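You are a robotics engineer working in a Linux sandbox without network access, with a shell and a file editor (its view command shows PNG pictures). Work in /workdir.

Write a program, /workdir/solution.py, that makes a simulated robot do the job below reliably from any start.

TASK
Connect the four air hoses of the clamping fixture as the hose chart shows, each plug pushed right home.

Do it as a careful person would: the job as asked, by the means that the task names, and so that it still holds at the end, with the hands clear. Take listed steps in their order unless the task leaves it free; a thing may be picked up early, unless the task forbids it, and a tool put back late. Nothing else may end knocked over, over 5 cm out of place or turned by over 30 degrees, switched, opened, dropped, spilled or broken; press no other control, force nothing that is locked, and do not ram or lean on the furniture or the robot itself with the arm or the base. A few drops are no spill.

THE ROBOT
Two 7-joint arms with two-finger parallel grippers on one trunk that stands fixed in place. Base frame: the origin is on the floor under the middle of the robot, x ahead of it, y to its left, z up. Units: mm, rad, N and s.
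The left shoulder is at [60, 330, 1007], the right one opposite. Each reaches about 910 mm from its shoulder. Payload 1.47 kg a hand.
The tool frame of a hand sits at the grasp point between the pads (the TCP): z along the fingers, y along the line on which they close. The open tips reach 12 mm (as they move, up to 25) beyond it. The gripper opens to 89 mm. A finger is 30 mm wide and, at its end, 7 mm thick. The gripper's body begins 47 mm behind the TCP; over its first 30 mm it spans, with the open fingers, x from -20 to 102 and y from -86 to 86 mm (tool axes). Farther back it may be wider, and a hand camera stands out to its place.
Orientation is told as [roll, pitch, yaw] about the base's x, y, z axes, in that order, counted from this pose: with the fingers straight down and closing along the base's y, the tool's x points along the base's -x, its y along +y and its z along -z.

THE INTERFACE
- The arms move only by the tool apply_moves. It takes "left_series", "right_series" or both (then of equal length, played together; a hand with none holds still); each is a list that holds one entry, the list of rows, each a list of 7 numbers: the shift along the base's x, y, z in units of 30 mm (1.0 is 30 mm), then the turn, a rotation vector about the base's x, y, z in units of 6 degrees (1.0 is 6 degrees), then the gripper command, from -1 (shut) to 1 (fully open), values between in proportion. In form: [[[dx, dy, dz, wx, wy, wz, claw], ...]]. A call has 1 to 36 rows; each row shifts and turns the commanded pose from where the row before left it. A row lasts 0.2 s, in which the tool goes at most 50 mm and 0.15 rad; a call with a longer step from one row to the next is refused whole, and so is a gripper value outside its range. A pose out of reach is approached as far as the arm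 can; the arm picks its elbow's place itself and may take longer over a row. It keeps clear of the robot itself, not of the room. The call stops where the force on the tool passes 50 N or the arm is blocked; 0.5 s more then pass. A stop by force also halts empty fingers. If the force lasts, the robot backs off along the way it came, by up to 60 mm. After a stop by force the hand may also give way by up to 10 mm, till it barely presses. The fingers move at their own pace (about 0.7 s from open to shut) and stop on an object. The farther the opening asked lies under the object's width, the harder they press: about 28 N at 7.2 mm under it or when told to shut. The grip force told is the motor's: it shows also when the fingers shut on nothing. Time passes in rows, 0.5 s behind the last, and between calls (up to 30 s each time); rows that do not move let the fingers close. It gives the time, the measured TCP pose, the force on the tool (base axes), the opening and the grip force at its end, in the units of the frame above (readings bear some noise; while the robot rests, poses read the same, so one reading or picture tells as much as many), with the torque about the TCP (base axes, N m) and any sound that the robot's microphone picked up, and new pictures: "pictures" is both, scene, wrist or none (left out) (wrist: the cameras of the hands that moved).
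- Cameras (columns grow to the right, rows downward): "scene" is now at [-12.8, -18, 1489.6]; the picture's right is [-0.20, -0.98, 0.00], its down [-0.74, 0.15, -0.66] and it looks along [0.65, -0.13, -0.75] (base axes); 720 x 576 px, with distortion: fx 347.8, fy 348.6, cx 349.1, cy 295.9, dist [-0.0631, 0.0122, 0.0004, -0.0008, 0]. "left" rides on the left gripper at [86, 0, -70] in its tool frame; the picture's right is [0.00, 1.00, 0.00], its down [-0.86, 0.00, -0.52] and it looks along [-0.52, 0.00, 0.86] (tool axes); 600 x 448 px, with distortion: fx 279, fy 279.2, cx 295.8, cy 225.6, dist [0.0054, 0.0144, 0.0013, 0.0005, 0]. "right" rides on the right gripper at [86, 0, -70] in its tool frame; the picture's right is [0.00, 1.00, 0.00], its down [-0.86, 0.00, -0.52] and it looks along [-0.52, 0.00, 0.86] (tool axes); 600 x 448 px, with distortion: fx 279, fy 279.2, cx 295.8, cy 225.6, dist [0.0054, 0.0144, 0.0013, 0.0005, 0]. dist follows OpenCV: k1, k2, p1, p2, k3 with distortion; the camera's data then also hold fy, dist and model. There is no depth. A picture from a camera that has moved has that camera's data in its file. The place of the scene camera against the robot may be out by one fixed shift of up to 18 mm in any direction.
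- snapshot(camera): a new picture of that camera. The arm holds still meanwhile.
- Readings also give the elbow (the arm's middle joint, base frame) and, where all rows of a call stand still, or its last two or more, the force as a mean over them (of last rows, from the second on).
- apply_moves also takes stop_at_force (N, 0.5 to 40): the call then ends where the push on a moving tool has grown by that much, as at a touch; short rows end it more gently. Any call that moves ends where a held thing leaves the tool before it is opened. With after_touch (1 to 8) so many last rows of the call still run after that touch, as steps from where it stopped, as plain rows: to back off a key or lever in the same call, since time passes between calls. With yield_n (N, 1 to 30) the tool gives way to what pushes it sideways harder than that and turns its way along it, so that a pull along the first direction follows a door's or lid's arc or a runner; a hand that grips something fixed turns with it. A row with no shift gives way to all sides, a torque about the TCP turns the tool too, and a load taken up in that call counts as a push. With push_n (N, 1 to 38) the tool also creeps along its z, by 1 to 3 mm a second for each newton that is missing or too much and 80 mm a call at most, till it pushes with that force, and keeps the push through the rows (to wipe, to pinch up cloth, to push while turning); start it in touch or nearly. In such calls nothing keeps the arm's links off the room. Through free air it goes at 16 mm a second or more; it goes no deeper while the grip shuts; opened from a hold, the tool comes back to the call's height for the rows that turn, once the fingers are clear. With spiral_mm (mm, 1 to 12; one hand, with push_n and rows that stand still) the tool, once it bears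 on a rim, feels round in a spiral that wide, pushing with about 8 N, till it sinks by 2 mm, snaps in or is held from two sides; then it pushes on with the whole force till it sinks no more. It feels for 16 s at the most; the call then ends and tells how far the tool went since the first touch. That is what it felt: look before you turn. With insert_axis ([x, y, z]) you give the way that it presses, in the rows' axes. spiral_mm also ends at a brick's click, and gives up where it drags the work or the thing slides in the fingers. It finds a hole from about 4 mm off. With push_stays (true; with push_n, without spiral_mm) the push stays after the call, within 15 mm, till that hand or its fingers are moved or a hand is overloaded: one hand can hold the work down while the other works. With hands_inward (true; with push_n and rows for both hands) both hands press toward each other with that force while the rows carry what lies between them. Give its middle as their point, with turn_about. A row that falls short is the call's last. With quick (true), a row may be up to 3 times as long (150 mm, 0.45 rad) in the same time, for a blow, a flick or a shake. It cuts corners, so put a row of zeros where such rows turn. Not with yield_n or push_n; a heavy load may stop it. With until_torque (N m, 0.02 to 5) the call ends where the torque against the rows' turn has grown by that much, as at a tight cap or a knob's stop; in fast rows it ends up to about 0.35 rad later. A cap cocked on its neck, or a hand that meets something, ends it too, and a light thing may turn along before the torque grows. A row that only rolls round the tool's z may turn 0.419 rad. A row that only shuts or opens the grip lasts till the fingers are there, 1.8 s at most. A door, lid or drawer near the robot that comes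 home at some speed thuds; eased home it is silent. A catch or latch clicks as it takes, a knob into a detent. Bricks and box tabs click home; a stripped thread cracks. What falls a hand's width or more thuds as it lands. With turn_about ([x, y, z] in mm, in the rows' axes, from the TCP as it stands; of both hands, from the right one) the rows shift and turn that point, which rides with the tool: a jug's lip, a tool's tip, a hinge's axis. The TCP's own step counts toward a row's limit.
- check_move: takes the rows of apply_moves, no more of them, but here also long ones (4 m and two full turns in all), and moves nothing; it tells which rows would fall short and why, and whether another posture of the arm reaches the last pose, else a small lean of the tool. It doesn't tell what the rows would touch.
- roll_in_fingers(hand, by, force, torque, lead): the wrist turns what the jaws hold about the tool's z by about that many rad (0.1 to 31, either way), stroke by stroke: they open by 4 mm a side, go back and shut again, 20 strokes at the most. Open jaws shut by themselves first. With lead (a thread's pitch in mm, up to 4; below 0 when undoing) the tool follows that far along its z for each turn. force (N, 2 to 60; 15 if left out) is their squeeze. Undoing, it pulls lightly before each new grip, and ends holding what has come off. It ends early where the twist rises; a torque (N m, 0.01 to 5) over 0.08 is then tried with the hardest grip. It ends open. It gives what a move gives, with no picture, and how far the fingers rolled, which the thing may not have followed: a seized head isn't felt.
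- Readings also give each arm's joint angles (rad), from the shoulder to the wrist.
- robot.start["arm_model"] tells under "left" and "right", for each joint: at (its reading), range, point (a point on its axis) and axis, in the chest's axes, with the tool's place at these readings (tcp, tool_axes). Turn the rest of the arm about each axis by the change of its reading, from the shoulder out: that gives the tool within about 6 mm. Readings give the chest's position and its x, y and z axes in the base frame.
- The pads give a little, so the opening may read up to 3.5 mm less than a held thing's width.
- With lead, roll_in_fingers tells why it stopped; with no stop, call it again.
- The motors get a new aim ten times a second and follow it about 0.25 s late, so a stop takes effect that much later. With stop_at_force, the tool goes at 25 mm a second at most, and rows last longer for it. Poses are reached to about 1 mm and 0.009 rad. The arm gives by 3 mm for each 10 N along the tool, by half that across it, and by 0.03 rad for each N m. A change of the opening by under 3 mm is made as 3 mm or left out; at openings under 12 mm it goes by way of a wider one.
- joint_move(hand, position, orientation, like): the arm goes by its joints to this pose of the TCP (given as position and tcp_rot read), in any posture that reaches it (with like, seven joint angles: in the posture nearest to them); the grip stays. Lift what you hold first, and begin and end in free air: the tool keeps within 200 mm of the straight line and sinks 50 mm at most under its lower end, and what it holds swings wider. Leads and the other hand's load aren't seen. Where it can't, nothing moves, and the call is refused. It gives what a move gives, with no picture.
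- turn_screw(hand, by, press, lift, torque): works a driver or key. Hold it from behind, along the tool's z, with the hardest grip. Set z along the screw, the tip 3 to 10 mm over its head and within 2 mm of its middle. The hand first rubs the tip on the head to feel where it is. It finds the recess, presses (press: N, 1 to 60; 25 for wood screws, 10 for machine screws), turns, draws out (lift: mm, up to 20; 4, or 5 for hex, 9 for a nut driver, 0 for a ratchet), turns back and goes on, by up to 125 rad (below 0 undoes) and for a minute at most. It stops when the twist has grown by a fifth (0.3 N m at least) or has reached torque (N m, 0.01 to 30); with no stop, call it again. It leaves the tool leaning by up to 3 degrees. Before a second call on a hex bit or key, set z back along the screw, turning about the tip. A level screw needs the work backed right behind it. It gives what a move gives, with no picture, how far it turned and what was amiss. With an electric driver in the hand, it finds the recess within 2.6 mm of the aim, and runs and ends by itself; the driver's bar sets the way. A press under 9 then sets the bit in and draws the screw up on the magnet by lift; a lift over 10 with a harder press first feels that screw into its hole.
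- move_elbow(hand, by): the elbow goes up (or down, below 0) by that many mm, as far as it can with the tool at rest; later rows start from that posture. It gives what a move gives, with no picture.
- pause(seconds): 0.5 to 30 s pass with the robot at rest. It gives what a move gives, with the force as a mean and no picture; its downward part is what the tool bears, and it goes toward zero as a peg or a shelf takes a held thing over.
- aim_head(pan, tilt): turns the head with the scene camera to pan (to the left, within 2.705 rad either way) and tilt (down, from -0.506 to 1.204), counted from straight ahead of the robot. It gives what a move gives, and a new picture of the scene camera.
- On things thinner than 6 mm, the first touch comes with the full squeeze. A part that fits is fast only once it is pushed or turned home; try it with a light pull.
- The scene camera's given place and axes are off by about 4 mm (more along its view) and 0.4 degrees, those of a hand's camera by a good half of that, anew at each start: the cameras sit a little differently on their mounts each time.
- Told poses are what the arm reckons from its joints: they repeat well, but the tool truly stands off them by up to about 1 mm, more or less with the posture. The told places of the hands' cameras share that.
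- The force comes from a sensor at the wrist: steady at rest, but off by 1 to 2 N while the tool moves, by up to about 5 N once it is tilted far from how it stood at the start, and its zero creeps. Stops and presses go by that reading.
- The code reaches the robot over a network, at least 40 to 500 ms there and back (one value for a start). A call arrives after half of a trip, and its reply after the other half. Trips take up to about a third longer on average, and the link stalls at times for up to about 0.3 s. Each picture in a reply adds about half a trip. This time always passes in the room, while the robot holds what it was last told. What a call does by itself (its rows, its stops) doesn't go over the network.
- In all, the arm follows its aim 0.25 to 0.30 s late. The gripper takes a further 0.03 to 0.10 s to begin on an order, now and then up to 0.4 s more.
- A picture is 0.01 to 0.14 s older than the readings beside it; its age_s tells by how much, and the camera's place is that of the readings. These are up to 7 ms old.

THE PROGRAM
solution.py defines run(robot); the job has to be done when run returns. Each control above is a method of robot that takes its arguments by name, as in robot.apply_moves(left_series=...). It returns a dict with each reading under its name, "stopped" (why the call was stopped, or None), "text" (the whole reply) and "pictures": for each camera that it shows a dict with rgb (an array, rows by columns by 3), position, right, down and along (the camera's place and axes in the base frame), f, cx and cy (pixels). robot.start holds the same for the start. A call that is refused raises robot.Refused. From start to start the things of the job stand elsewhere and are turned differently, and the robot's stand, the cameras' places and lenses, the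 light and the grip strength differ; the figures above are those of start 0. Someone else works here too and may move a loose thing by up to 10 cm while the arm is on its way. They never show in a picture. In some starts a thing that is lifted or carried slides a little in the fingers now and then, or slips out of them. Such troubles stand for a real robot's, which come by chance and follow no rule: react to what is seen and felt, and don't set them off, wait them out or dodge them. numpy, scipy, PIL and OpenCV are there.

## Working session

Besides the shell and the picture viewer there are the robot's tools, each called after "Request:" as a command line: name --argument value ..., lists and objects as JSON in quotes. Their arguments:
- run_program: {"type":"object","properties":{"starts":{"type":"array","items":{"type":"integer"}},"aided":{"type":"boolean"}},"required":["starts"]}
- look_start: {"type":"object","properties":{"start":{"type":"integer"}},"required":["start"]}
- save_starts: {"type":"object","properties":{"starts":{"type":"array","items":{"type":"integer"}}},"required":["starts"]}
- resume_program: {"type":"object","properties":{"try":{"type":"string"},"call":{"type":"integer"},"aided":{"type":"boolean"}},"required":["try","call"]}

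Start 0 reads:
t: 0.0
left_position: [457.5, 70.8, 1127.7]
left_tcp_rot: [0.002, 0.0, 0.002]
left_contact_force: [0.0, 0.0, 0.0]
left_moment: [0.0, 0.0, 0.0]
left_finger_gap: 88.8
left_finger_force: 0.1
left_joint angles: [0.487, 0.01, 0.093, 1.567, -0.002, 1.564, -2.56]
left_elbow: [106.9, 300.0, 1299.1]
right_position: [380.7, -262.9, 1083.7]
right_tcp_rot: [0.0, -0.002, 0.002]
right_contact_force: [0.0, 0.0, 0.0]
right_moment: [0.0, 0.0, 0.0]
right_finger_gap: 88.8
right_finger_force: 0.1
right_joint angles: [1.288, -0.771, -0.707, 2.154, -0.471, 1.618, -2.429]
right_elbow: [43.9, -507.9, 1245.0]
chest position: [-0.1, 0.1, 1007.0]
chest axes: [[1.0, 0.0004, 0.0], [-0.0004, 1.0, 0.0], [0.0, 0.0, 1.0]]
head pan, tilt: [-0.199, 0.848]
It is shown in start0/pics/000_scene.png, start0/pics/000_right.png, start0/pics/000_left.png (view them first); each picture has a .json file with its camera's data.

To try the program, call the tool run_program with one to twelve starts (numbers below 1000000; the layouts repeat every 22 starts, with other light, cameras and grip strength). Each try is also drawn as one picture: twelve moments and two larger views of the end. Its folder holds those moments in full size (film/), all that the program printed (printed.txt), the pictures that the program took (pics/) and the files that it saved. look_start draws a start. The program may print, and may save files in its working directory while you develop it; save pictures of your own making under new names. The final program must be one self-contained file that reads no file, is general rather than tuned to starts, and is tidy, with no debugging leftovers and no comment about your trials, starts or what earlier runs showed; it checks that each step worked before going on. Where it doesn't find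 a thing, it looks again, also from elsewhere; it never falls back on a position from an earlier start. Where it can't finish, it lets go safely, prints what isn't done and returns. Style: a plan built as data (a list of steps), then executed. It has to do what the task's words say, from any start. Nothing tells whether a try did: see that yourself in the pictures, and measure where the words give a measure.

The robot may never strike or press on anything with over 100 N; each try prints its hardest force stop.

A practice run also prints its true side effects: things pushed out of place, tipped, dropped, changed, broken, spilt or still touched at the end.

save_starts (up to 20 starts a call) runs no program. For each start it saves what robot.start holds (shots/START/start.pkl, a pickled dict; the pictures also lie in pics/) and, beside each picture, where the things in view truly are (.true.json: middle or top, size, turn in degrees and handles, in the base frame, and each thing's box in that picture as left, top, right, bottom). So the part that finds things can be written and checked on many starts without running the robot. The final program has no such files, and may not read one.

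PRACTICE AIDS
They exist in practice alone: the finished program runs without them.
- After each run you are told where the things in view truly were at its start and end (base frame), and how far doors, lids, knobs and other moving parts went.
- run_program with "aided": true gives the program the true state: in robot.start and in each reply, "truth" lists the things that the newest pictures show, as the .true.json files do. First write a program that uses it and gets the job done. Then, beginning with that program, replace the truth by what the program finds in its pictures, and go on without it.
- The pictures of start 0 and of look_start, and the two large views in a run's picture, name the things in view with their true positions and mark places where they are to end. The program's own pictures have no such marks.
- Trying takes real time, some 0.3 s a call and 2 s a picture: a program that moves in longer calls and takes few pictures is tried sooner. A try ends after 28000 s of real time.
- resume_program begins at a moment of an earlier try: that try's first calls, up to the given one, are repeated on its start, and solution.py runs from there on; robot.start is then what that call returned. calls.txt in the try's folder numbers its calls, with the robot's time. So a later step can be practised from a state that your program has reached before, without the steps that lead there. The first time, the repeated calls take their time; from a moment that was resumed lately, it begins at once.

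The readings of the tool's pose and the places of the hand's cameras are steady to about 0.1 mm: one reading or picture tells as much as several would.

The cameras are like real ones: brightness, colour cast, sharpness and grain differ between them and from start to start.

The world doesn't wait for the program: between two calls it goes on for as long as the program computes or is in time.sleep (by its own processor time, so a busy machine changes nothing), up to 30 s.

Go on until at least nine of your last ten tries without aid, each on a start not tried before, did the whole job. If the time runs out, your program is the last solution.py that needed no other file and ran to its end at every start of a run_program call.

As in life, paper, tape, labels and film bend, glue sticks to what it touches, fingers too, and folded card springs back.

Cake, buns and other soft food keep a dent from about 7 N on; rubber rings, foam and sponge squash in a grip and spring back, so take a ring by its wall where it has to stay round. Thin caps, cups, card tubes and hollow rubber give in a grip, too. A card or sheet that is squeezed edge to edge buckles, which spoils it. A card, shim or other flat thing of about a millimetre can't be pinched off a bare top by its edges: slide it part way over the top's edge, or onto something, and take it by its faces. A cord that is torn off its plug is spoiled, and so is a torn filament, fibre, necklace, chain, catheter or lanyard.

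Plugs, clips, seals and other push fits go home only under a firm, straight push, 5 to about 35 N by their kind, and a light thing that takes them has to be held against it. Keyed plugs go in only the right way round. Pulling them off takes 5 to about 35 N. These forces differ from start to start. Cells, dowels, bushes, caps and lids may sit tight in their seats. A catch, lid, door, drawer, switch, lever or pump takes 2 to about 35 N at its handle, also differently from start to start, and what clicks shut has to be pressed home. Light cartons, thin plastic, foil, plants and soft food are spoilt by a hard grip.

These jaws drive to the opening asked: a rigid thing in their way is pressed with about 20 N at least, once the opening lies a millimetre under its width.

```bash
cd /workdir; ls -laR . | head -50; cat start0/pics/*.json; nproc; python3 -c "import cv2, numpy, scipy; print(cv2.__version__, numpy.__version__, scipy.__version__)"
```

```text
.:
total 16
drwxr-xr-x  4 agent agent 4096 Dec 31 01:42 .
drwxr-xr-x 22 root  root  4096 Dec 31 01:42 ..
drwxr-xr-x  2 agent agent 4096 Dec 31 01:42 pics
drwxr-xr-x  3 agent agent 4096 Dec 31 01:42 start0

./pics:
total 8
drwxr-xr-x 2 agent agent 4096 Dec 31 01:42 .
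drwxr-xr-x 4 agent agent 4096 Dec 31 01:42 ..

./start0:
total 12
drwxr-xr-x 3 agent agent 4096 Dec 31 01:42 .
drwxr-xr-x 4 agent agent 4096 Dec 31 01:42 ..
drwxr-xr-x 2 agent agent 4096 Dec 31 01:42 pics

./start0/pics:
total 1308
drwxr-xr-x 2 agent agent   4096 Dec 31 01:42 .
drwxr-xr-x 3 agent agent   4096 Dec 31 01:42 ..
-rw-r--r-- 1 agent agent    269 Jan  1  1970 000_left.json
-rw-r--r-- 1 agent agent 355202 Jan  1  1970 000_left.png
-rw-r--r-- 1 agent agent    269 Jan  1  1970 000_right.json
-rw-r--r-- 1 agent agent 378818 Jan  1  1970 000_right.png
-rw-r--r-- 1 agent agent    274 Jan  1  1970 000_scene.json
-rw-r--r-- 1 agent agent 581394 Jan  1  1970 000_scene.png
{"position": [371.2, 70.6, 1197.9], "right": [-0.0026, 1.0, 0.0011], "down": [0.8558, 0.0017, 0.5174], "along": [0.5174, 0.0024, -0.8558], "f": 279.0, "cx": 295.8, "cy": 225.6, "fy": 279.2, "dist": [0.0054, 0.0144, 0.0013, 0.0005, 0], "model": "radial", "age_s": 0.035}{"position": [294.1, -263.5, 1153.8], "right": [-0.0029, 1.0, 0.0001], "down": [0.8554, 0.0025, 0.518], "along": [0.518, 0.0016, -0.8554], "f": 279.0, "cx": 295.8, "cy": 225.6, "fy": 279.2, "dist": [0.0054, 0.0144, 0.0013, 0.0005, 0], "model": "radial", "age_s": 0.051}{"position": [-12.8, -18.0, 1489.6], "right": [-0.1975, -0.9803, 0.0], "down": [-0.7352, 0.1481, -0.6614], "along": [0.6484, -0.1306, -0.75], "f": 347.8, "cx": 349.1, "cy": 295.9, "fy": 348.6, "dist": [-0.0631, 0.0122, 0.0004, -0.0008, 0], "model": "radial", "age_s": 0.046}2
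4.12.0 2.3.5 1.16.1
```

View /workdir/start0/pics/000_scene.png

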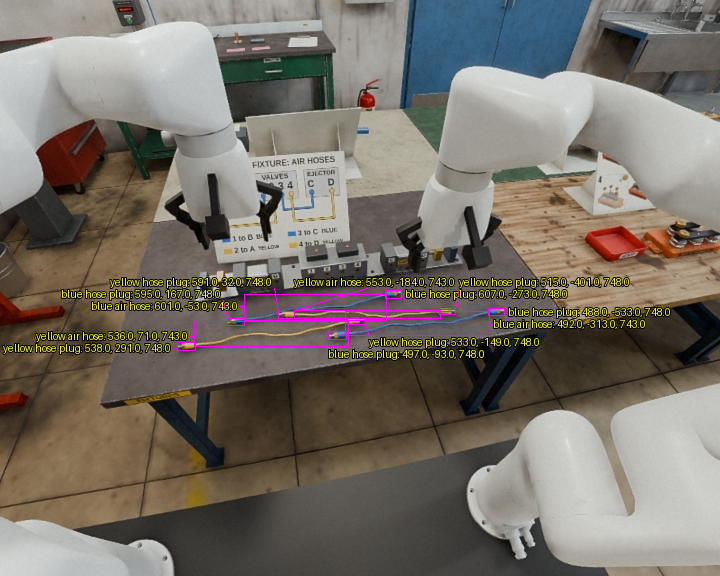

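View /workdir/start0/pics/000_right.png

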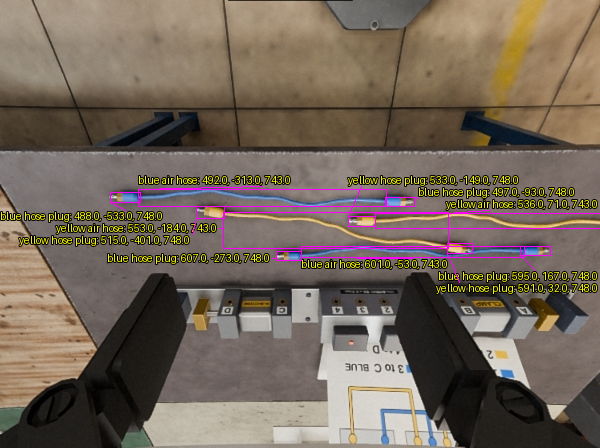

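View /workdir/start0/pics/000_left.png

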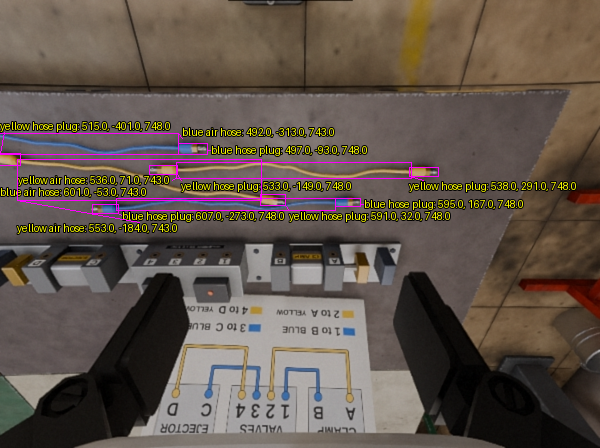

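Request:
save_starts --starts '[0,1,2,3,4,5,6,7,8,9,10,11,12,13,14,15,16,17,18,19]'

```text
shots/0: start.pkl, pics/000_scene.true.json, pics/000_right.true.json, pics/000_left.true.json
shots/1: start.pkl, pics/000_scene.true.json, pics/000_right.true.json, pics/000_left.true.json
shots/2: start.pkl, pics/000_scene.true.json, pics/000_right.true.json, pics/000_left.true.json
shots/3: start.pkl, pics/000_scene.true.json, pics/000_right.true.json, pics/000_left.true.json
shots/4: start.pkl, pics/000_scene.true.json, pics/000_right.true.json, pics/000_left.true.json
shots/5: start.pkl, pics/000_scene.true.json, pics/000_right.true.json, pics/000_left.true.json
shots/6: start.pkl, pics/000_scene.true.json, pics/000_right.true.json, pics/000_left.true.json
shots/7: start.pkl, pics/000_scene.true.json, pics/000_right.true.json, pics/000_left.true.json
shots/8: start.pkl, pics/000_scene.true.json, pics/000_right.true.json, pics/000_left.true.json
shots/9: start.pkl, pics/000_scene.true.json, pics/000_right.true.json, pics/000_left.true.json
shots/10: start.pkl, pics/000_scene.true.json, pics/000_right.true.json, pics/000_left.true.json
shots/11: start.pkl, pics/000_scene.true.json, pics/000_right.true.json, pics/000_left.true.json
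shots/12: start.pkl, pics/000_scene.true.json, pics/000_right.true.json, pics/000_left.true.json
shots/13: start.pkl, pics/000_scene.true.json, pics/000_right.true.json, pics/000_left.true.json
shots/14: start.pkl, pics/000_scene.true.json, pics/000_right.true.json, pics/000_left.true.json
shots/15: start.pkl, pics/000_scene.true.json, pics/000_right.true.json, pics/000_left.true.json
shots/16: start.pkl, pics/000_scene.true.json, pics/000_right.true.json, pics/000_left.true.json
shots/17: start.pkl, pics/000_scene.true.json, pics/000_right.true.json, pics/000_left.true.json
shots/18: start.pkl, pics/000_scene.true.json, pics/000_right.true.json, pics/000_left.true.json
shots/19: start.pkl, pics/000_scene.true.json, pics/000_right.true.json, pics/000_left.true.json
```

Request:
look_start --start 1

```text
t: 0.0
left_position: [371.9, 123.2, 1091.4]
left_tcp_rot: [0.002, 0.0, 0.0]
left_contact_force: [0.0, 0.0, 0.0]
left_moment: [0.0, 0.0, 0.0]
left_finger_gap: 88.7
left_finger_force: 0.1
left_joint angles: [0.925, -0.365, -0.272, 2.032, -0.098, 1.463, -2.463]
left_elbow: [37.0, 383.9, 1299.0]
right_position: [356.3, -162.6, 1113.3]
right_tcp_rot: [0.0, 0.0, 0.0]
right_contact_force: [0.0, 0.0, 0.0]
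right_moment: [0.0, 0.0, 0.0]
right_finger_gap: 88.7
right_finger_force: 0.0
right_joint angles: [1.117, -0.513, -0.433, 2.049, -0.208, 1.567, -2.405]
right_elbow: [35.1, -432.0, 1286.1]
chest position: [0.1, -0.1, 1007.1]
chest axes: [[1.0, 0.0, 0.0], [0.0, 1.0, 0.0], [0.0, 0.0, 1.0]]
head pan, tilt: [-0.045, 0.876]
pictures: runs/002_start1/pics/000_scene.png, runs/002_start1/pics/000_right.png, runs/002_start1/pics/000_left.png
```

```bash
cd /workdir; ls shots/0 shots/0/pics; cat shots/0/pics/000_scene.true.json; echo; python3 -c "
import pickle
s=pickle.load(open('shots/0/start.pkl','rb'))
for k,v in s.items():
    if k=='pictures':
        for c,p in v.items(): print(c,{a:(b if a!='rgb' else b.shape) for a,b in p.items()})
    else: print(k,':',v)
"
```

```text
shots/0:
pics
start.pkl

shots/0/pics:
000_left.json
000_left.png
000_left.true.json
000_right.json
000_right.png
000_right.true.json
000_scene.json
000_scene.png
000_scene.true.json
{"time_s": 0.0, "things": [{"name": "blue air hose", "centre": [601.0, -53.0, 743.0], "corners": [[595.0, 147.0, 748.0], [606.0, -253.0, 748.0], [606.0, -253.0, 748.0], [595.0, 147.0, 748.0]], "top_z": 748.0, "box": [244, 294, 386, 320]}, {"name": "blue hose plug", "centre": [595.0, 167.0, 748.0], "size": [16.0, 16.0, 44.0], "yaw": -178.0, "tilt": 90, "foot_top_z": [740.0, 756.0], "box": [227, 318, 244, 325]}, {"name": "blue hose plug", "centre": [607.0, -273.0, 748.0], "size": [16.0, 16.0, 44.0], "yaw": 1.0, "tilt": 90, "foot_top_z": [740.0, 756.0], "box": [385, 290, 401, 298]}, {"name": "yellow air hose", "centre": [536.0, 71.0, 743.0], "corners": [[533.0, -129.0, 748.0], [533.0, -129.0, 748.0], [538.0, 271.0, 748.0], [538.0, 271.0, 748.0]], "top_z": 748.0, "box": [194, 321, 348, 346]}, {"name": "yellow hose plug", "centre":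 [538.0, 291.0, 748.0], "size": [16.0, 16.0, 44.0], "yaw": -1.0, "tilt": 90, "foot_top_z": [740.0, 756.0], "box": [177, 342, 195, 350]}, {"name": "yellow hose plug", "centre": [533.0, -149.0, 748.0], "size": [16.0, 16.0, 44.0], "yaw": 180.0, "tilt": 90, "foot_top_z": [740.0, 756.0], "box": [347, 318, 365, 324]}, {"name": "blue air hose", "centre": [492.0, -313.0, 743.0], "corners": [[489.0, -513.0, 748.0], [489.0, -513.0, 748.0], [497.0, -113.0, 748.0], [497.0, -113.0, 748.0]], "top_z": 748.0, "box": [345, 311, 489, 335]}, {"name": "blue hose plug", "centre": [497.0, -93.0, 748.0], "size": [16.0, 16.0, 44.0], "yaw": 179.0, "tilt": 90, "foot_top_z": [740.0, 756.0], "box": [328, 331, 346, 339]}, {"name": "blue hose plug", "centre": [488.0, -533.0, 748.0], "size": [16.0, 16.0, 44.0], "yaw": -1.0, "tilt": 90, "foot_top_z": [740.0, 756.0], "box": [488, 308, 504, 315]}, {"name": "yellow air hose", "centre": [553.0, -184.0, 743.0], "corners": [[518.0, -381.0, 748.0], [518.0, -381.0, 748.0], [588.0, 13.0, 748.0], [588.0, 13.0, 748.0]], "top_z": 748.0, "box": [294, 310, 440, 318]}, {"name": "yellow hose plug", "centre": [591.0, 32.0, 748.0], "size": [16.0, 16.0, 44.0], "yaw": -10.0, "tilt": 90, "foot_top_z": [740.0, 756.0], "box": [278, 311, 294, 318]}, {"name": "yellow hose plug", "centre": [515.0, -401.0, 748.0], "size": [16.0, 16.0, 44.0], "yaw": 171.0, "tilt": 90, "foot_top_z": [740.0, 756.0], "box": [439, 309, 455, 314]}]}
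stopped : None
text : t: 0.0
left_position: [457.5, 70.8, 1127.7]
left_tcp_rot: [0.002, 0.0, 0.002]
left_contact_force: [0.0, 0.0, 0.0]
left_moment: [0.0, 0.0, 0.0]
left_finger_gap: 88.8
left_finger_force: 0.1
left_joint angles: [0.487, 0.01, 0.093, 1.567, -0.002, 1.564, -2.56]
left_elbow: [106.9, 300.0, 1299.1]
right_position: [380.7, -262.9, 1083.7]
right_tcp_rot: [0.0, -0.002, 0.002]
right_contact_force: [0.0, 0.0, 0.0]
right_moment: [0.0, 0.0, 0.0]
right_finger_gap: 88.8
right_finger_force: 0.1
right_joint angles: [1.288, -0.771, -0.707, 2.154, -0.471, 1.618, -2.429]
right_elbow: [43.9, -507.9, 1245.0]
chest position: [-0.1, 0.1, 1007.0]
chest axes: [[1.0, 0.0004, 0.0], [-0.0004, 1.0, 0.0], [0.0, 0.0, 1.0]]
head pan, tilt: [-0.199, 0.848]
t : 0.0
left_position : [457.5, 70.8, 1127.7]
left_tcp_rot : [0.002, 0.0, 0.002]
left_contact_force : [0.0, 0.0, 0.0]
left_moment : [0.0, 0.0, 0.0]
left_finger_gap : 88.8
left_finger_force : 0.1
left_joint angles : [0.487, 0.01, 0.093, 1.567, -0.002, 1.564, -2.56]
left_elbow : [106.9, 300.0, 1299.1]
right_position : [380.7, -262.9, 1083.7]
right_tcp_rot : [0.0, -0.002, 0.002]
right_contact_force : [0.0, 0.0, 0.0]
right_moment : [0.0, 0.0, 0.0]
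right_finger_gap : 88.8
right_finger_force : 0.1
right_joint angles : [1.288, -0.771, -0.707, 2.154, -0.471, 1.618, -2.429]
right_elbow : [43.9, -507.9, 1245.0]
chest position : [-0.1, 0.1, 1007.0]
chest axes : [[1.0, 0.0004, 0.0], [-0.0004, 1.0, 0.0], [0.0, 0.0, 1.0]]
head pan, tilt : [-0.199, 0.848]
scene {'position': array([ -12.8,  -18. , 1489.6]), 'right': array([-0.1975, -0.9803,  0.    ]), 'down': array([-0.7352,  0.1481, -0.6614]), 'along': array([ 0.6484, -0.1306, -0.75  ]), 'f': 347.8, 'cx': 349.1, 'cy': 295.9, 'fy': 348.6, 'dist': array([-0.0631,  0.0122,  0.0004, -0.0008,  0.    ]), 'model': 'radial', 'age_s': 0.046, 'rgb': (576, 720, 3)}
right {'position': array([ 294.1, -263.5, 1153.8]), 'right': array([-2.9e-03,  1.0e+00,  1.0e-04]), 'down': array([0.8554, 0.0025, 0.518 ]), 'along': array([ 0.518 ,  0.0016, -0.8554]), 'f': 279.0, 'cx': 295.8, 'cy': 225.6, 'fy': 279.2, 'dist': array([0.0054, 0.0144, 0.0013, 0.0005, 0.    ]), 'model': 'radial', 'age_s': 0.051, 'rgb': (448, 600, 3)}
left {'position': array([ 371.2,   70.6, 1197.9]), 'right': array([-0.0026,  1.    ,  0.0011]), 'down': array([0.8558, 0.0017, 0.5174]), 'along': array([ 0.5174,  0.0024, -0.8558]), 'f': 279.0, 'cx': 295.8, 'cy': 225.6, 'fy': 279.2, 'dist': array([0.0054, 0.0144, 0.0013, 0.0005, 0.    ]), 'model': 'radial', 'age_s': 0.035, 'rgb': (448, 600, 3)}
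arm_model : {'left': {'at': [0.4873, 0.011, 0.09198, 1.56678, -0.00227, 1.56451, -2.56127], 'range': [[-3.05433, 3.05433], [-2.02458, 2.05949], [-3.05433, 3.05433], [-0.05236, 3.15905], [-3.05433, 3.05433], [-1.65806, 3.10669], [-3.05433, 3.05433]], 'point': [[60.0, 330.0, 0.0], [60.0, 330.0, 0.0], [62.8, 328.5, 293.0], [106.8, 299.8, 292.4], [393.9, 112.0, 367.5], [393.9, 112.0, 367.5], [457.5, 70.6, 270.5]], 'axis': [[0.0, 0.0, -1.0], [0.4682, 0.8836, 0.0], [-0.0097, 0.0051, -0.9999], [0.5474, 0.8369, -0.001], [-0.8368, 0.5474, 0.0069], [0.5474, 0.8369, 0.0012], [-0.0001, -0.0014, 1.0]], 'slides': [False, False, False, False, False, False, False], 'tcp': [457.5, 70.8, 120.7], 'tool_axes': [[-1.0, -0.001, -0.0001], [-0.001, 1.0, 0.0014], [0.0001, 0.0014, -1.0]]}, 'right': {'at': [1.28858, -0.77196, -0.70721, 2.15321, -0.47124, 1.61809, -2.42863], 'range': [[-3.05433, 3.05433], [-2.02458, 2.05949], [-3.05433, 3.05433], [-0.05236, 3.15905], [-3.05433, 3.05433], [-1.65806, 3.10669], [-3.05433, 3.05433]], 'point': [[60.0, -330.0, 0.0], [60.0, -330.0, 0.0], [3.1, -526.3, 209.9], [43.8, -508.3, 237.8], [322.8, -313.0, 323.5], [322.8, -313.0, 323.5], [380.3, -263.2, 226.6]], 'axis': [[0.0, 0.0, 1.0], [-0.9604, 0.2785, 0.0], [-0.1943, -0.67, 0.7165], [-0.6004, 0.6588, 0.4532], [0.7547, 0.6543, 0.0487], [-0.655, 0.7556, -0.0003], [0.0012, 0.0007, -1.0]], 'slides': [False, False, False, False, False, False, False], 'tcp': [380.5, -263.1, 76.8], 'tool_axes': [[-1.0, -0.0013, -0.0012], [-0.0013, 1.0, 0.0007], [0.0012, 0.0007, -1.0]]}}
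```

```bash
cd /workdir; mkdir -p tmp; python3 -c "
import cv2,numpy as np
for g in range(5):
    ims=[cv2.imread(f'shots/{i}/pics/000_scene.png') for i in range(g*4,g*4+4)]
    cv2.imwrite(f'tmp/m{g}.png',np.vstack([np.hstack(ims[:2]),np.hstack(ims[2:])]))
"
```

```text
(no output)
```

View /workdir/tmp/m0.png

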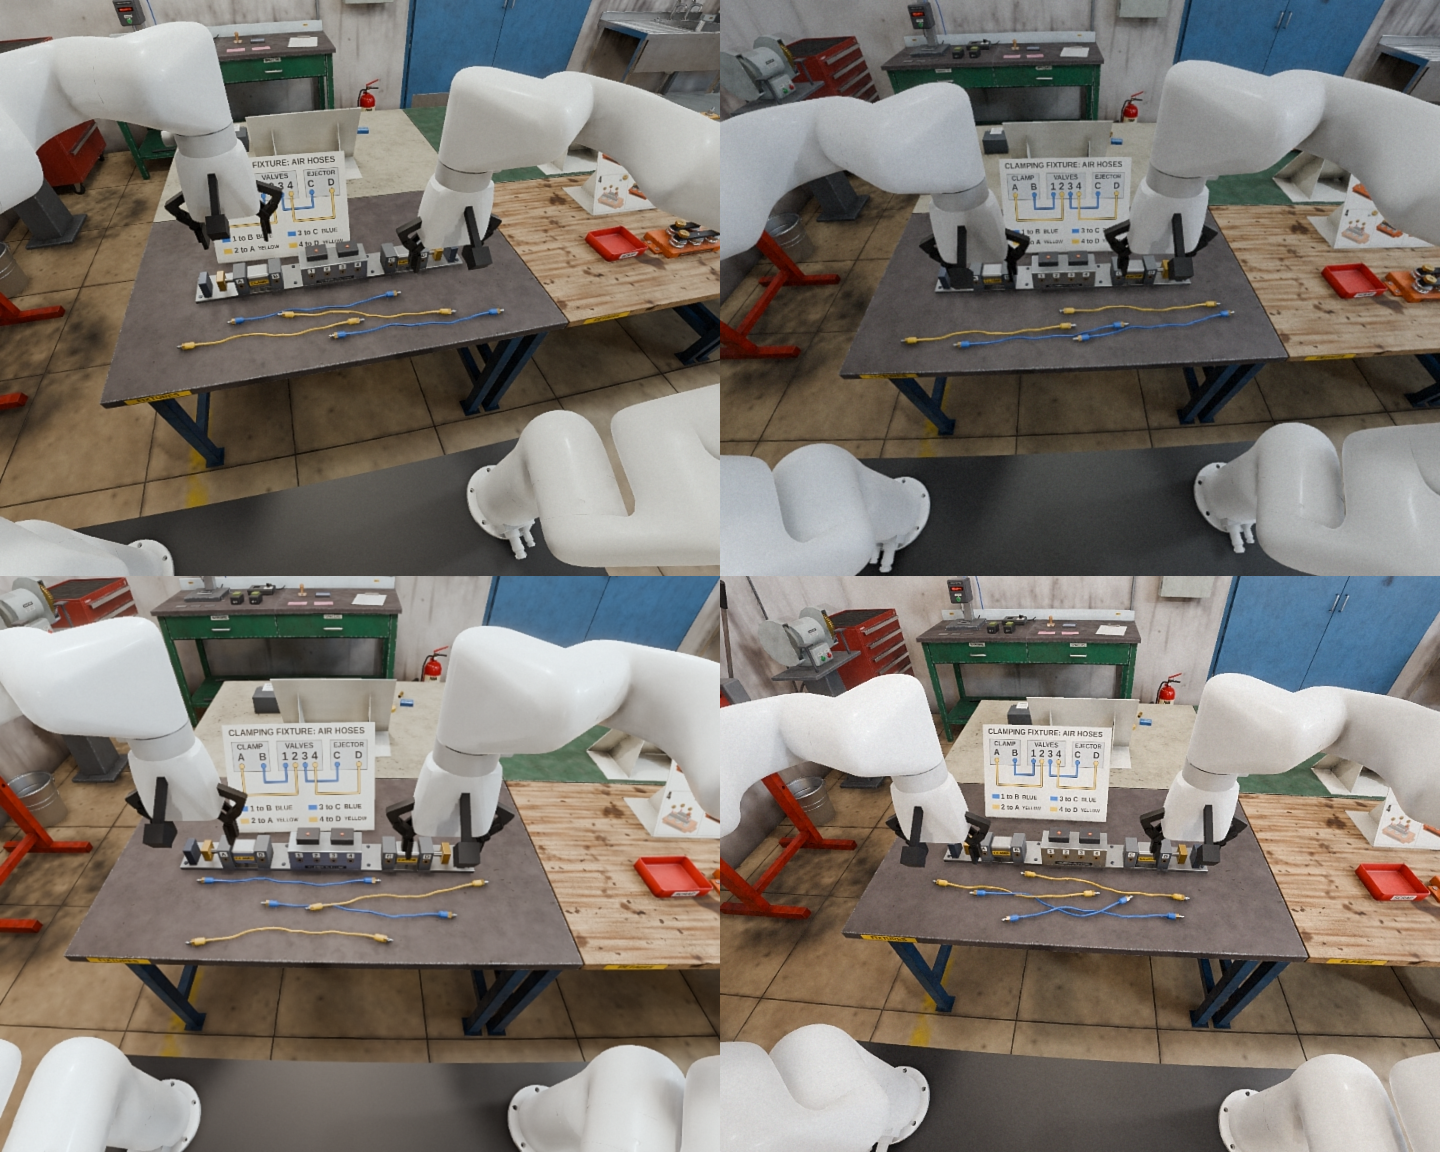

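```bash
cd /workdir; python3 -c "
import cv2,numpy as np
for g in range(2):
    ims=[cv2.resize(cv2.imread(f'shots/{i}/pics/000_scene.png')[120:400,110:590],None,fx=1,fy=1) for i in range(4+g*8,4+g*8+8)]
    ims+= [np.zeros_like(ims[0])]
    cv2.imwrite(f'tmp/m{g}.png',np.vstack([np.hstack(ims[k*3:k*3+3]) for k in range(3)]))
"
```

```text
(no output)
```

View /workdir/tmp/m0.png

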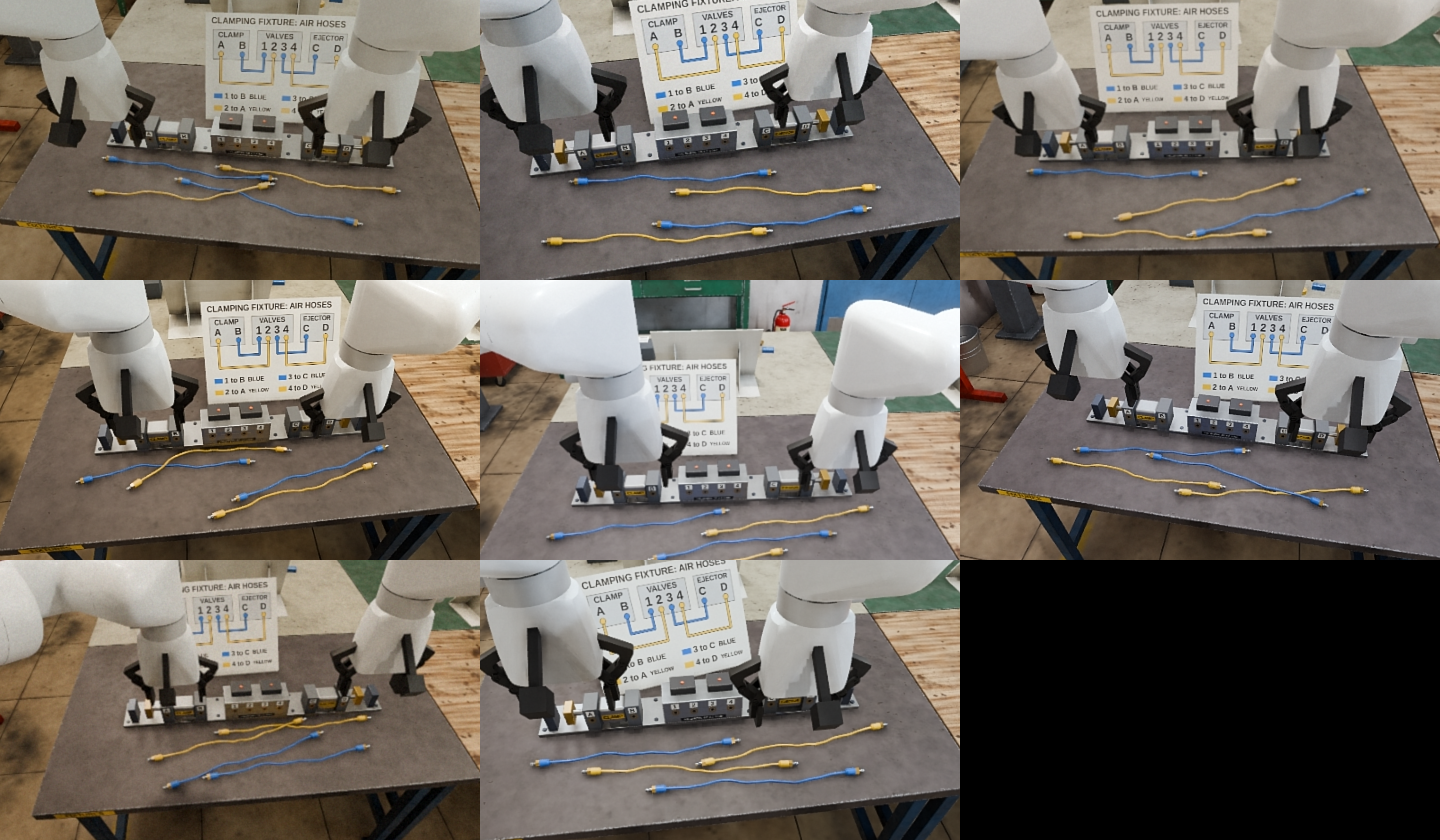

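View /workdir/tmp/m1.png

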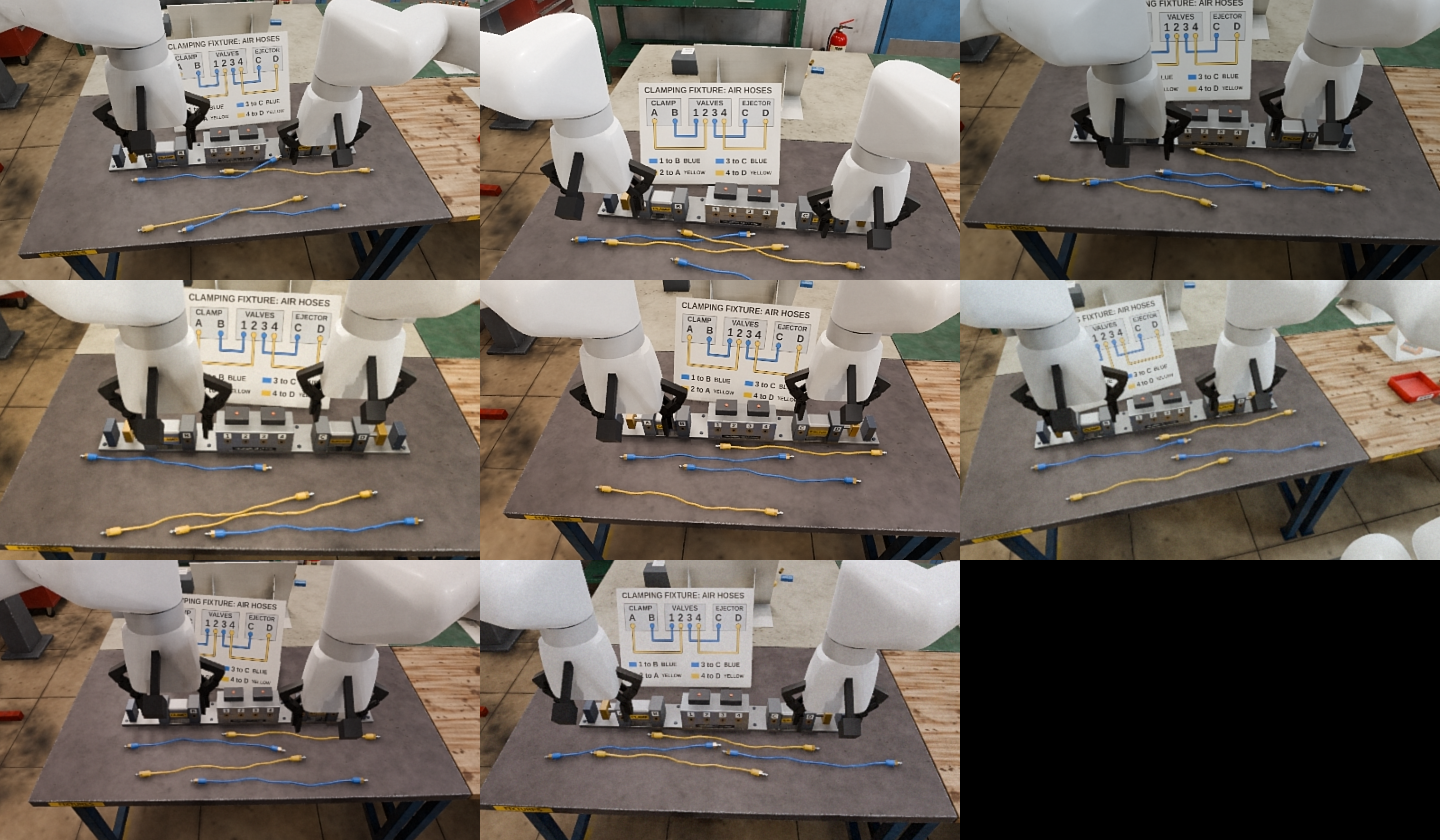

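Request:
save_starts --starts '[20,21]'

```text
shots/20: start.pkl, pics/000_scene.true.json, pics/000_right.true.json, pics/000_left.true.json
shots/21: start.pkl, pics/000_scene.true.json, pics/000_right.true.json, pics/000_left.true.json
```

```bash
cd /workdir; python3 -c "
import json,pickle
for i in range(22):
    t=json.load(open(f'shots/{i}/pics/000_scene.true.json'))
    s=pickle.load(open(f'shots/{i}/start.pkl','rb'))
    print(i, s['chest position'], s['head pan, tilt'], s['pictures']['scene']['f'], s['pictures']['left']['f'], s['pictures']['left']['rgb'].shape, set(x['name'] for x in t['things'])-{'blue air hose','blue hose plug','yellow air hose','yellow hose plug'})
    print('   ',' '.join(x['name'][0]+'(%d,%d,%d|%d,%d)'%(*x['centre'],x['yaw'],x['tilt']) for x in t['things'] if 'plug' in x['name']))
"
python3 -c "
import cv2,numpy as np
a=cv2.imread('/workdir/shots/0/pics/000_left.png');b=cv2.imread('/workdir/shots/0/pics/000_right.png')
a=cv2.resize(a[120:340,0:460],None,fx=3,fy=3,interpolation=cv2.INTER_CUBIC);b=cv2.resize(b[170:390,100:560],None,fx=3,fy=3,interpolation=cv2.INTER_CUBIC)
cv2.imwrite('/workdir/tmp/a.png',np.vstack([a[::-1,::-1],b[::-1,::-1]]))
"
```

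```text
0 [-0.1, 0.1, 1007.0] [-0.199, 0.848] 347.8 279.0 (448, 600, 3) set()
    b(595,167,748|-178,90) b(607,-273,748|1,90) y(538,291,748|-1,90) y(533,-149,748|180,90) b(497,-93,748|179,90) b(488,-533,748|-1,90) y(591,32,748|-10,90) y(515,-401,748|171,90)
1 [0.1, -0.1, 1007.1] [-0.045, 0.876] 316.0 279.0 (448, 600, 3) set()
    b(444,264,748|4,90) b(490,-175,748|6,90) y(461,413,748|4,90) y(493,-26,748|3,90) b(451,-60,748|-171,90) b(515,-496,748|8,90) y(546,-24,748|1,90) y(551,-464,748|-179,90)
2 [0.2, -0.0, 1007.0] [0.014, 0.859] 363.8 279.0 (448, 600, 3) set()
    b(593,397,748|-179,90) b(600,-43,748|1,90) y(409,370,748|11,90) y(427,-65,748|-13,90) b(522,215,748|177,90) b(495,-224,748|-3,90) y(512,104,748|-147,88) y(597,-328,748|11,90)
3 [-0.0, 0.1, 1007.0] [0.061, 0.836] 338.0 279.0 (448, 600, 3) set()
    b(566,293,748|-166,87) b(568,-120,748|23,88) y(597,412,748|172,90) y(584,-25,748|6,90) b(486,186,748|15,90) b(519,-248,748|179,90) y(645,162,748|-8,90) y(584,-273,748|173,90)
4 [0.2, -0.1, 1007.1] [0.117, 0.864] 369.3 279.0 (448, 600, 3) set()
    b(635,452,748|177,90) b(611,13,748|-2,90) y(519,447,748|2,90) y(588,17,748|-146,87) b(580,235,748|169,90) b(497,-197,748|-11,90) y(636,137,748|-4,90) y(604,-302,748|177,90)
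5 [0.0, 0.2, 1007.0] [-0.162, 0.904] 397.6 279.0 (448, 600, 3) set()
    b(600,215,748|174,90) b(555,-223,748|-6,90) y(449,262,748|-6,90) y(403,-175,748|-8,90) b(454,33,748|168,90) b(420,-406,748|-1,90) y(532,-14,748|-8,90) y(473,-450,748|173,90)
6 [0.0, -0.0, 1007.1] [-0.023, 0.904] 356.0 279.0 (448, 600, 3) set()
    b(597,432,748|178,90) b(582,-8,748|-2,90) y(404,288,748|0,90) y(403,-152,748|-179,90) b(404,2,748|-165,90) b(515,-424,748|15,90) y(451,177,748|13,90) y(551,-251,748|-166,90)
7 [-0.0, -0.1, 1006.9] [-0.106, 0.888] 342.8 279.0 (448, 600, 3) set()
    b(547,344,748|-166,90) b(565,-92,748|-4,90) y(518,210,748|31,89) y(596,-199,748|167,90) b(451,-57,748|-164,90) b(573,-480,748|16,90) y(408,2,748|14,90) y(515,-424,748|-165,90)
8 [-0.1, -0.1, 1007.0] [-0.054, 0.696] 359.7 279.0 (448, 600, 3) set()
    b(578,395,748|-171,90) b(645,-40,748|9,90) y(452,261,748|7,90) y(508,-175,748|-171,90) b(502,124,748|-166,90) b(555,-311,748|-4,90) y(573,-5,748|8,90) y(634,-441,748|7,90)
9 [0.0, -0.1, 1006.9] [0.18, 0.86] 360.0 279.0 (448, 600, 3) set()
    b(574,451,748|-170,90) b(647,17,748|9,90) y(526,507,748|-1,90) y(521,67,748|-179,90) b(588,248,748|175,90) b(514,-184,748|-25,88) y(488,148,748|2,90) y(568,-285,748|6,90)
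10 [-0.0, -0.0, 1007.2] [-0.089, 0.888] 323.2 279.0 (448, 600, 3) set()
    b(421,131,748|-162,90) b(555,-288,748|18,90) y(511,178,748|11,90) y(613,-250,748|-157,89) b(439,28,748|-172,90) b(496,-408,748|7,90) y(588,-11,748|2,90) y(605,-450,748|-178,90)
11 [0.0, -0.0, 1007.1] [-0.136, 0.848] 408.7 279.0 (448, 600, 3) set()
    b(600,312,748|-178,90) b(612,-128,748|1,90) y(563,193,748|-5,90) y(529,-246,748|176,90) b(497,52,748|179,90) b(489,-388,748|-1,90) y(556,-60,748|8,90) y(615,-496,748|-172,90)
12 [-0.2, 0.2, 1006.9] [-0.099, 0.86] 316.3 279.0 (448, 600, 3) set()
    b(639,233,748|0,90) b(678,-197,758|-174,94) y(462,194,748|-168,90) y(524,-244,748|7,90) b(450,84,748|5,87) b(484,-347,748|-178,90) y(648,-39,748|-1,90) y(610,-478,748|175,90)
13 [-0.0, 0.0, 1006.9] [0.093, 0.7] 372.4 279.0 (448, 600, 3) set()
    b(593,447,748|8,90) b(656,12,748|7,90) y(594,364,748|2,90) y(622,-75,748|-160,87) b(553,174,748|168,90) b(463,-257,748|-12,90) y(646,176,748|176,88) y(579,-258,748|-7,90)
14 [-0.1, 0.1, 1007.0] [0.044, 0.89] 364.3 279.0 (448, 600, 3) set()
    b(544,288,748|-159,87) b(555,-149,748|-2,90) y(555,420,748|-2,90) y(494,-14,748|-20,90) b(587,105,748|-4,90) b(550,-332,748|175,90) y(666,21,748|-18,90) y(556,-405,748|170,90)
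15 [0.1, 0.1, 1007.0] [0.019, 0.869] 381.6 279.0 (448, 600, 3) set()
    b(612,399,748|177,90) b(584,-40,748|-4,90) y(400,292,748|13,90) y(503,-136,748|-166,90) b(400,66,748|-175,90) b(436,-372,748|5,90) y(407,143,748|13,90) y(508,-285,748|-166,90)
16 [-0.1, 0.1, 1007.0] [0.052, 0.901] 335.8 279.0 (448, 600, 3) set()
    b(556,294,748|-177,90) b(578,-145,748|3,90) y(449,334,748|-6,90) y(402,-103,748|174,90) b(529,124,748|177,90) b(504,-315,748|-3,90) y(606,30,748|0,90) y(604,-410,748|-180,90)
17 [-0.1, 0.1, 1007.0] [-0.236, 0.904] 308.2 279.0 (448, 600, 3) set()
    b(609,313,748|-180,90) b(610,-127,748|0,90) y(478,207,748|4,90) y(509,-232,748|-175,90) b(551,-99,748|174,90) b(502,-537,748|-6,90) y(639,-63,748|2,90) y(655,-503,748|-177,90)
18 [0.1, -0.1, 1007.1] [-0.01, 0.852] 322.1 279.0 (448, 600, 3) set()
    b(599,331,748|5,90) b(579,-104,748|161,90) y(498,278,748|6,90) y(546,-160,748|-173,90) b(472,122,748|179,90) b(466,-318,748|-1,90) y(639,41,748|-2,90) y(623,-398,748|179,90)
19 [0.0, 0.2, 1006.9] [0.037, 0.829] 350.0 279.0 (448, 600, 3) set()
    b(569,469,748|11,90) b(623,33,748|-177,90) y(584,347,748|-5,90) y(532,-90,748|165,90) b(598,-15,748|171,90) b(575,-454,748|0,90) y(656,200,748|-4,90) y(621,-238,748|177,90)
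20 [0.1, -0.0, 1006.8] [0.106, 0.862] 321.8 279.0 (448, 600, 3) set()
    b(647,389,748|-179,90) b(654,-51,748|1,90) y(463,445,748|8,90) y(530,10,748|-171,90) b(472,96,748|-173,90) b(522,-341,748|6,90) y(469,179,748|12,90) y(561,-251,748|-167,90)
21 [0.0, -0.0, 1007.0] [0.038, 0.873] 345.5 279.0 (448, 600, 3) set()
    b(453,283,748|-172,90) b(462,-154,748|4,90) y(489,376,748|11,90) y(573,-56,748|-169,90) b(447,132,748|-179,90) b(451,-308,748|5,90) y(493,132,748|-2,90) y(483,-307,748|179,90)
```

View /workdir/tmp/a.png

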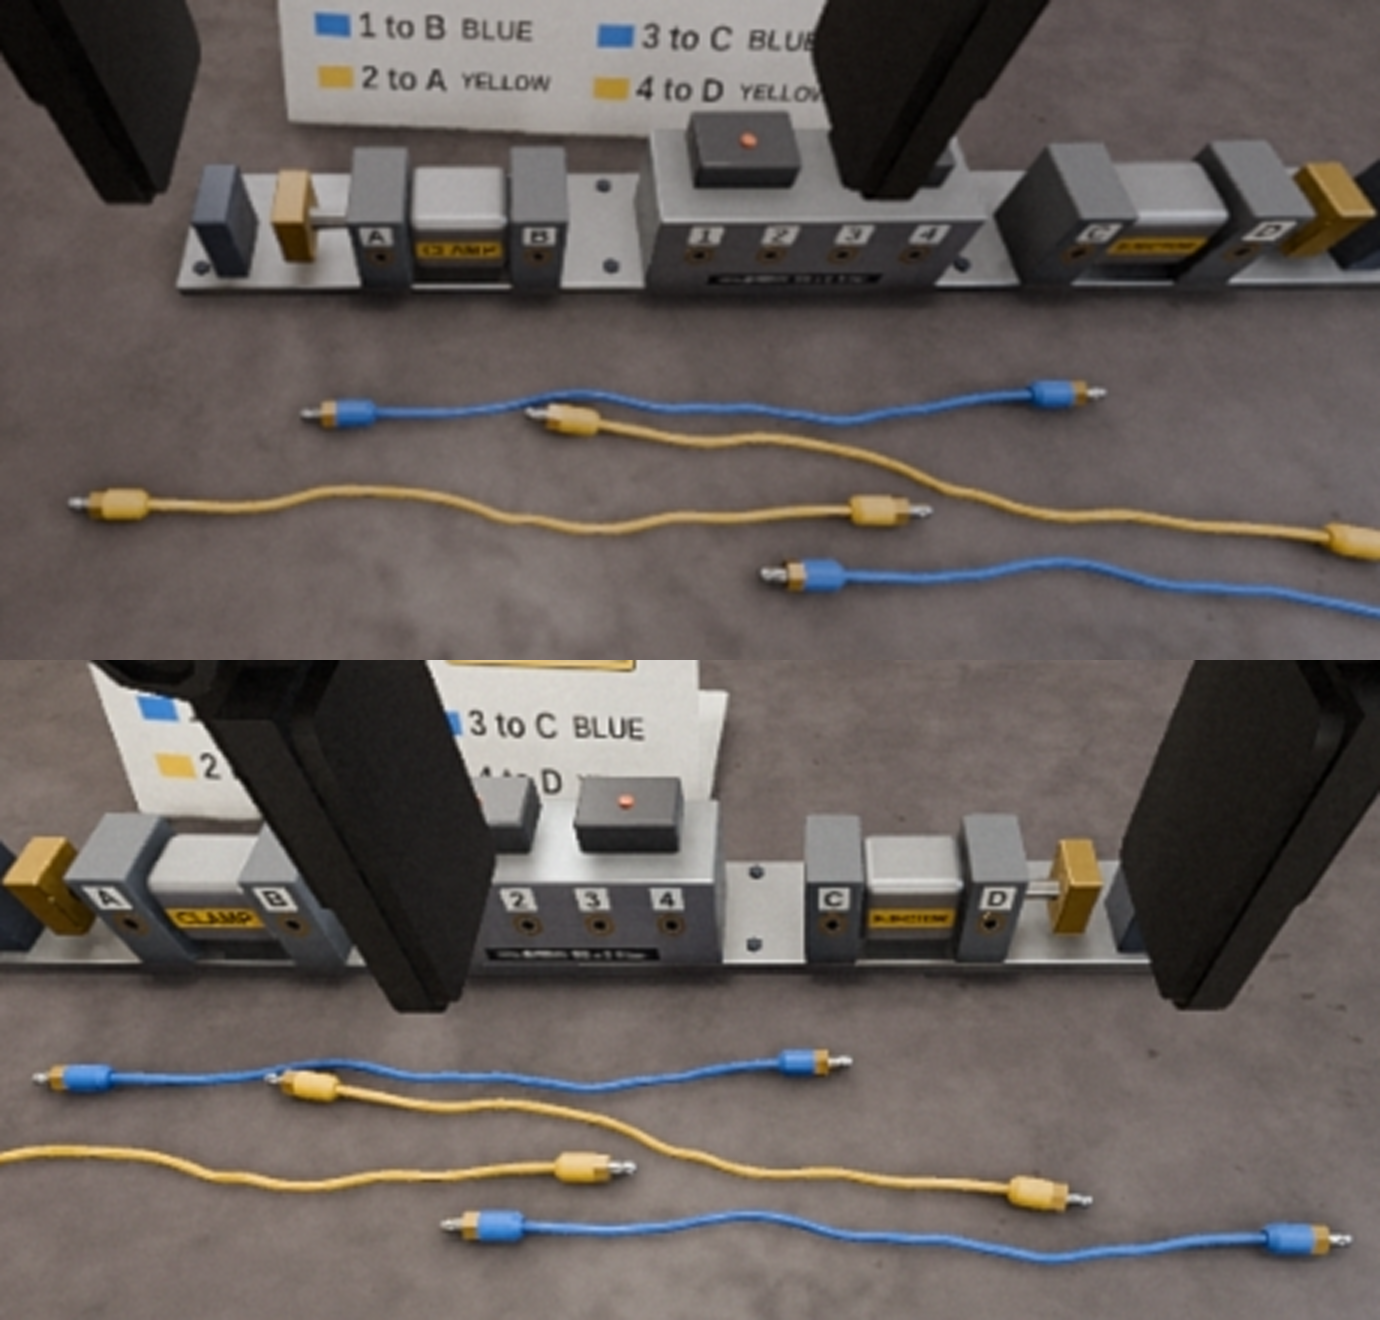

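```bash
mkdir -p /workdir/dev; cd /workdir; cat > dev/base.py <<'EOF'
import numpy as np, cv2, pickle
from scipy.spatial.transform import Rotation as Rot
R0=np.diag([-1.,1.,-1.])
def rot(axis,deg): return Rot.from_euler(axis,deg,degrees=True).as_matrix()
def tool(yaw,pitch=0,roll=0): return rot('z',yaw)@rot('y',pitch)@rot('x',roll)@R0
class Bot:
    def __init__(s,robot):
        s.r=robot; s.last=robot.start; s.claw={'left':1.,'right':1.}; s.n=0; s.log=[]
    def pose(s,h):
        return np.array(s.last[h+'_position'],float), Rot.from_euler('xyz',s.last[h+'_tcp_rot']).as_matrix()@R0
    def keep(s,rep):
        if 'left_position' in rep: s.last=rep
        return rep
    def rows(s,h,p,R,claw,step=40.,ang=0.13):
        p0,Rc=s.pose(h)
        d=np.array(p,float)-p0; w=Rot.from_matrix(R@Rc.T).as_rotvec() if R is not None else np.zeros(3)
        n=int(max(1,np.ceil(np.linalg.norm(d)/step),np.ceil(np.linalg.norm(w)/ang)))
        return [[*(d/n/30),*(np.degrees(w)/n/6),claw] for _ in range(n)]
    def go(s,h,p,R=None,claw=None,step=40.,ang=0.13,hold=0,**kw):
        if claw is not None: s.claw[h]=claw
        rows=s.rows(h,p,R,s.claw[h],step,ang)+[[0,0,0,0,0,0,s.claw[h]]]*hold
        rows=[[float(v) for v in r] for r in rows]
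        for i in range(0,len(rows),36):
            rep=s.keep(s.r.apply_moves(**{h+'_series':[rows[i:i+36]]},**kw))
            if rep['stopped']: break
        p1,R1=s.pose(h)
        print('go',h,np.round(p,1),'err',np.round(p1-p,1),'rerr',None if R is None else np.round(np.degrees(Rot.from_matrix(R1@R.T).as_rotvec()),1),'F',rep[h+'_contact_force'],'M',rep[h+'_moment'],'gap',rep[h+'_finger_gap'],rep[h+'_finger_force'],'stop',rep['stopped'],'t',rep['t'])
        return rep
    def grip(s,h,claw):
        s.claw[h]=claw
        rep=s.keep(s.r.apply_moves(**{h+'_series':[[[0,0,0,0,0,0,claw]]*2]}))
        print('grip',h,'gap',rep[h+'_finger_gap'],rep[h+'_finger_force'],'F',rep[h+'_contact_force'],rep['stopped'])
        return rep
    def snap(s,c,tag=''):
        rep=s.r.snapshot(camera=c); pic=rep['pictures'][c]
        pickle.dump({'pic':pic,'last':{k:v for k,v in s.last.items() if k not in('pictures','arm_model')},'truth':rep.get('truth')},open('p%03d_%s%s.pkl'%(s.n,c,tag),'wb')); s.n+=1
        return pic
EOF
cat dev/base.py > solution.py; cat >> solution.py <<'EOF'
def run(robot):
    import os,time
    print(os.getcwd(), os.listdir('.'))
    b=Bot(robot)
    t0=time.time()
    b.go('right',[400,-400,1050],tool(0))
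    for y in (200,100,0):
        rep=b.go('left',[600,y,900],tool(0,-20)); b.snap('left')
    print(rep['text'])
    b.go('left',[620,100,850],tool(0,-25)); b.snap('left')
    b.go('left',[620,0,850],tool(0,-25)); b.snap('left')
    b.go('left',[640,170,850],tool(0,-25)); b.snap('left')
    b.go('left',[700,170,900],tool(0,20)); b.snap('left')
    b.go('left',[400,400,1050],tool(0))
    for y in (-280,-180,-80):
        b.go('right',[600,y,900],tool(0,-20)); b.snap('right')
    b.go('right',[620,-40,850],tool(0,-25)); b.snap('right')
    b.go('right',[640,-210,850],tool(0,-25)); b.snap('right')
    b.go('right',[400,-400,1050],tool(0))
    rep=robot.snapshot(camera='scene'); print(rep.keys(), rep['text'])
    b.snap('scene')
    print(time.time()-t0)
EOF
```

```text
(no output)
```

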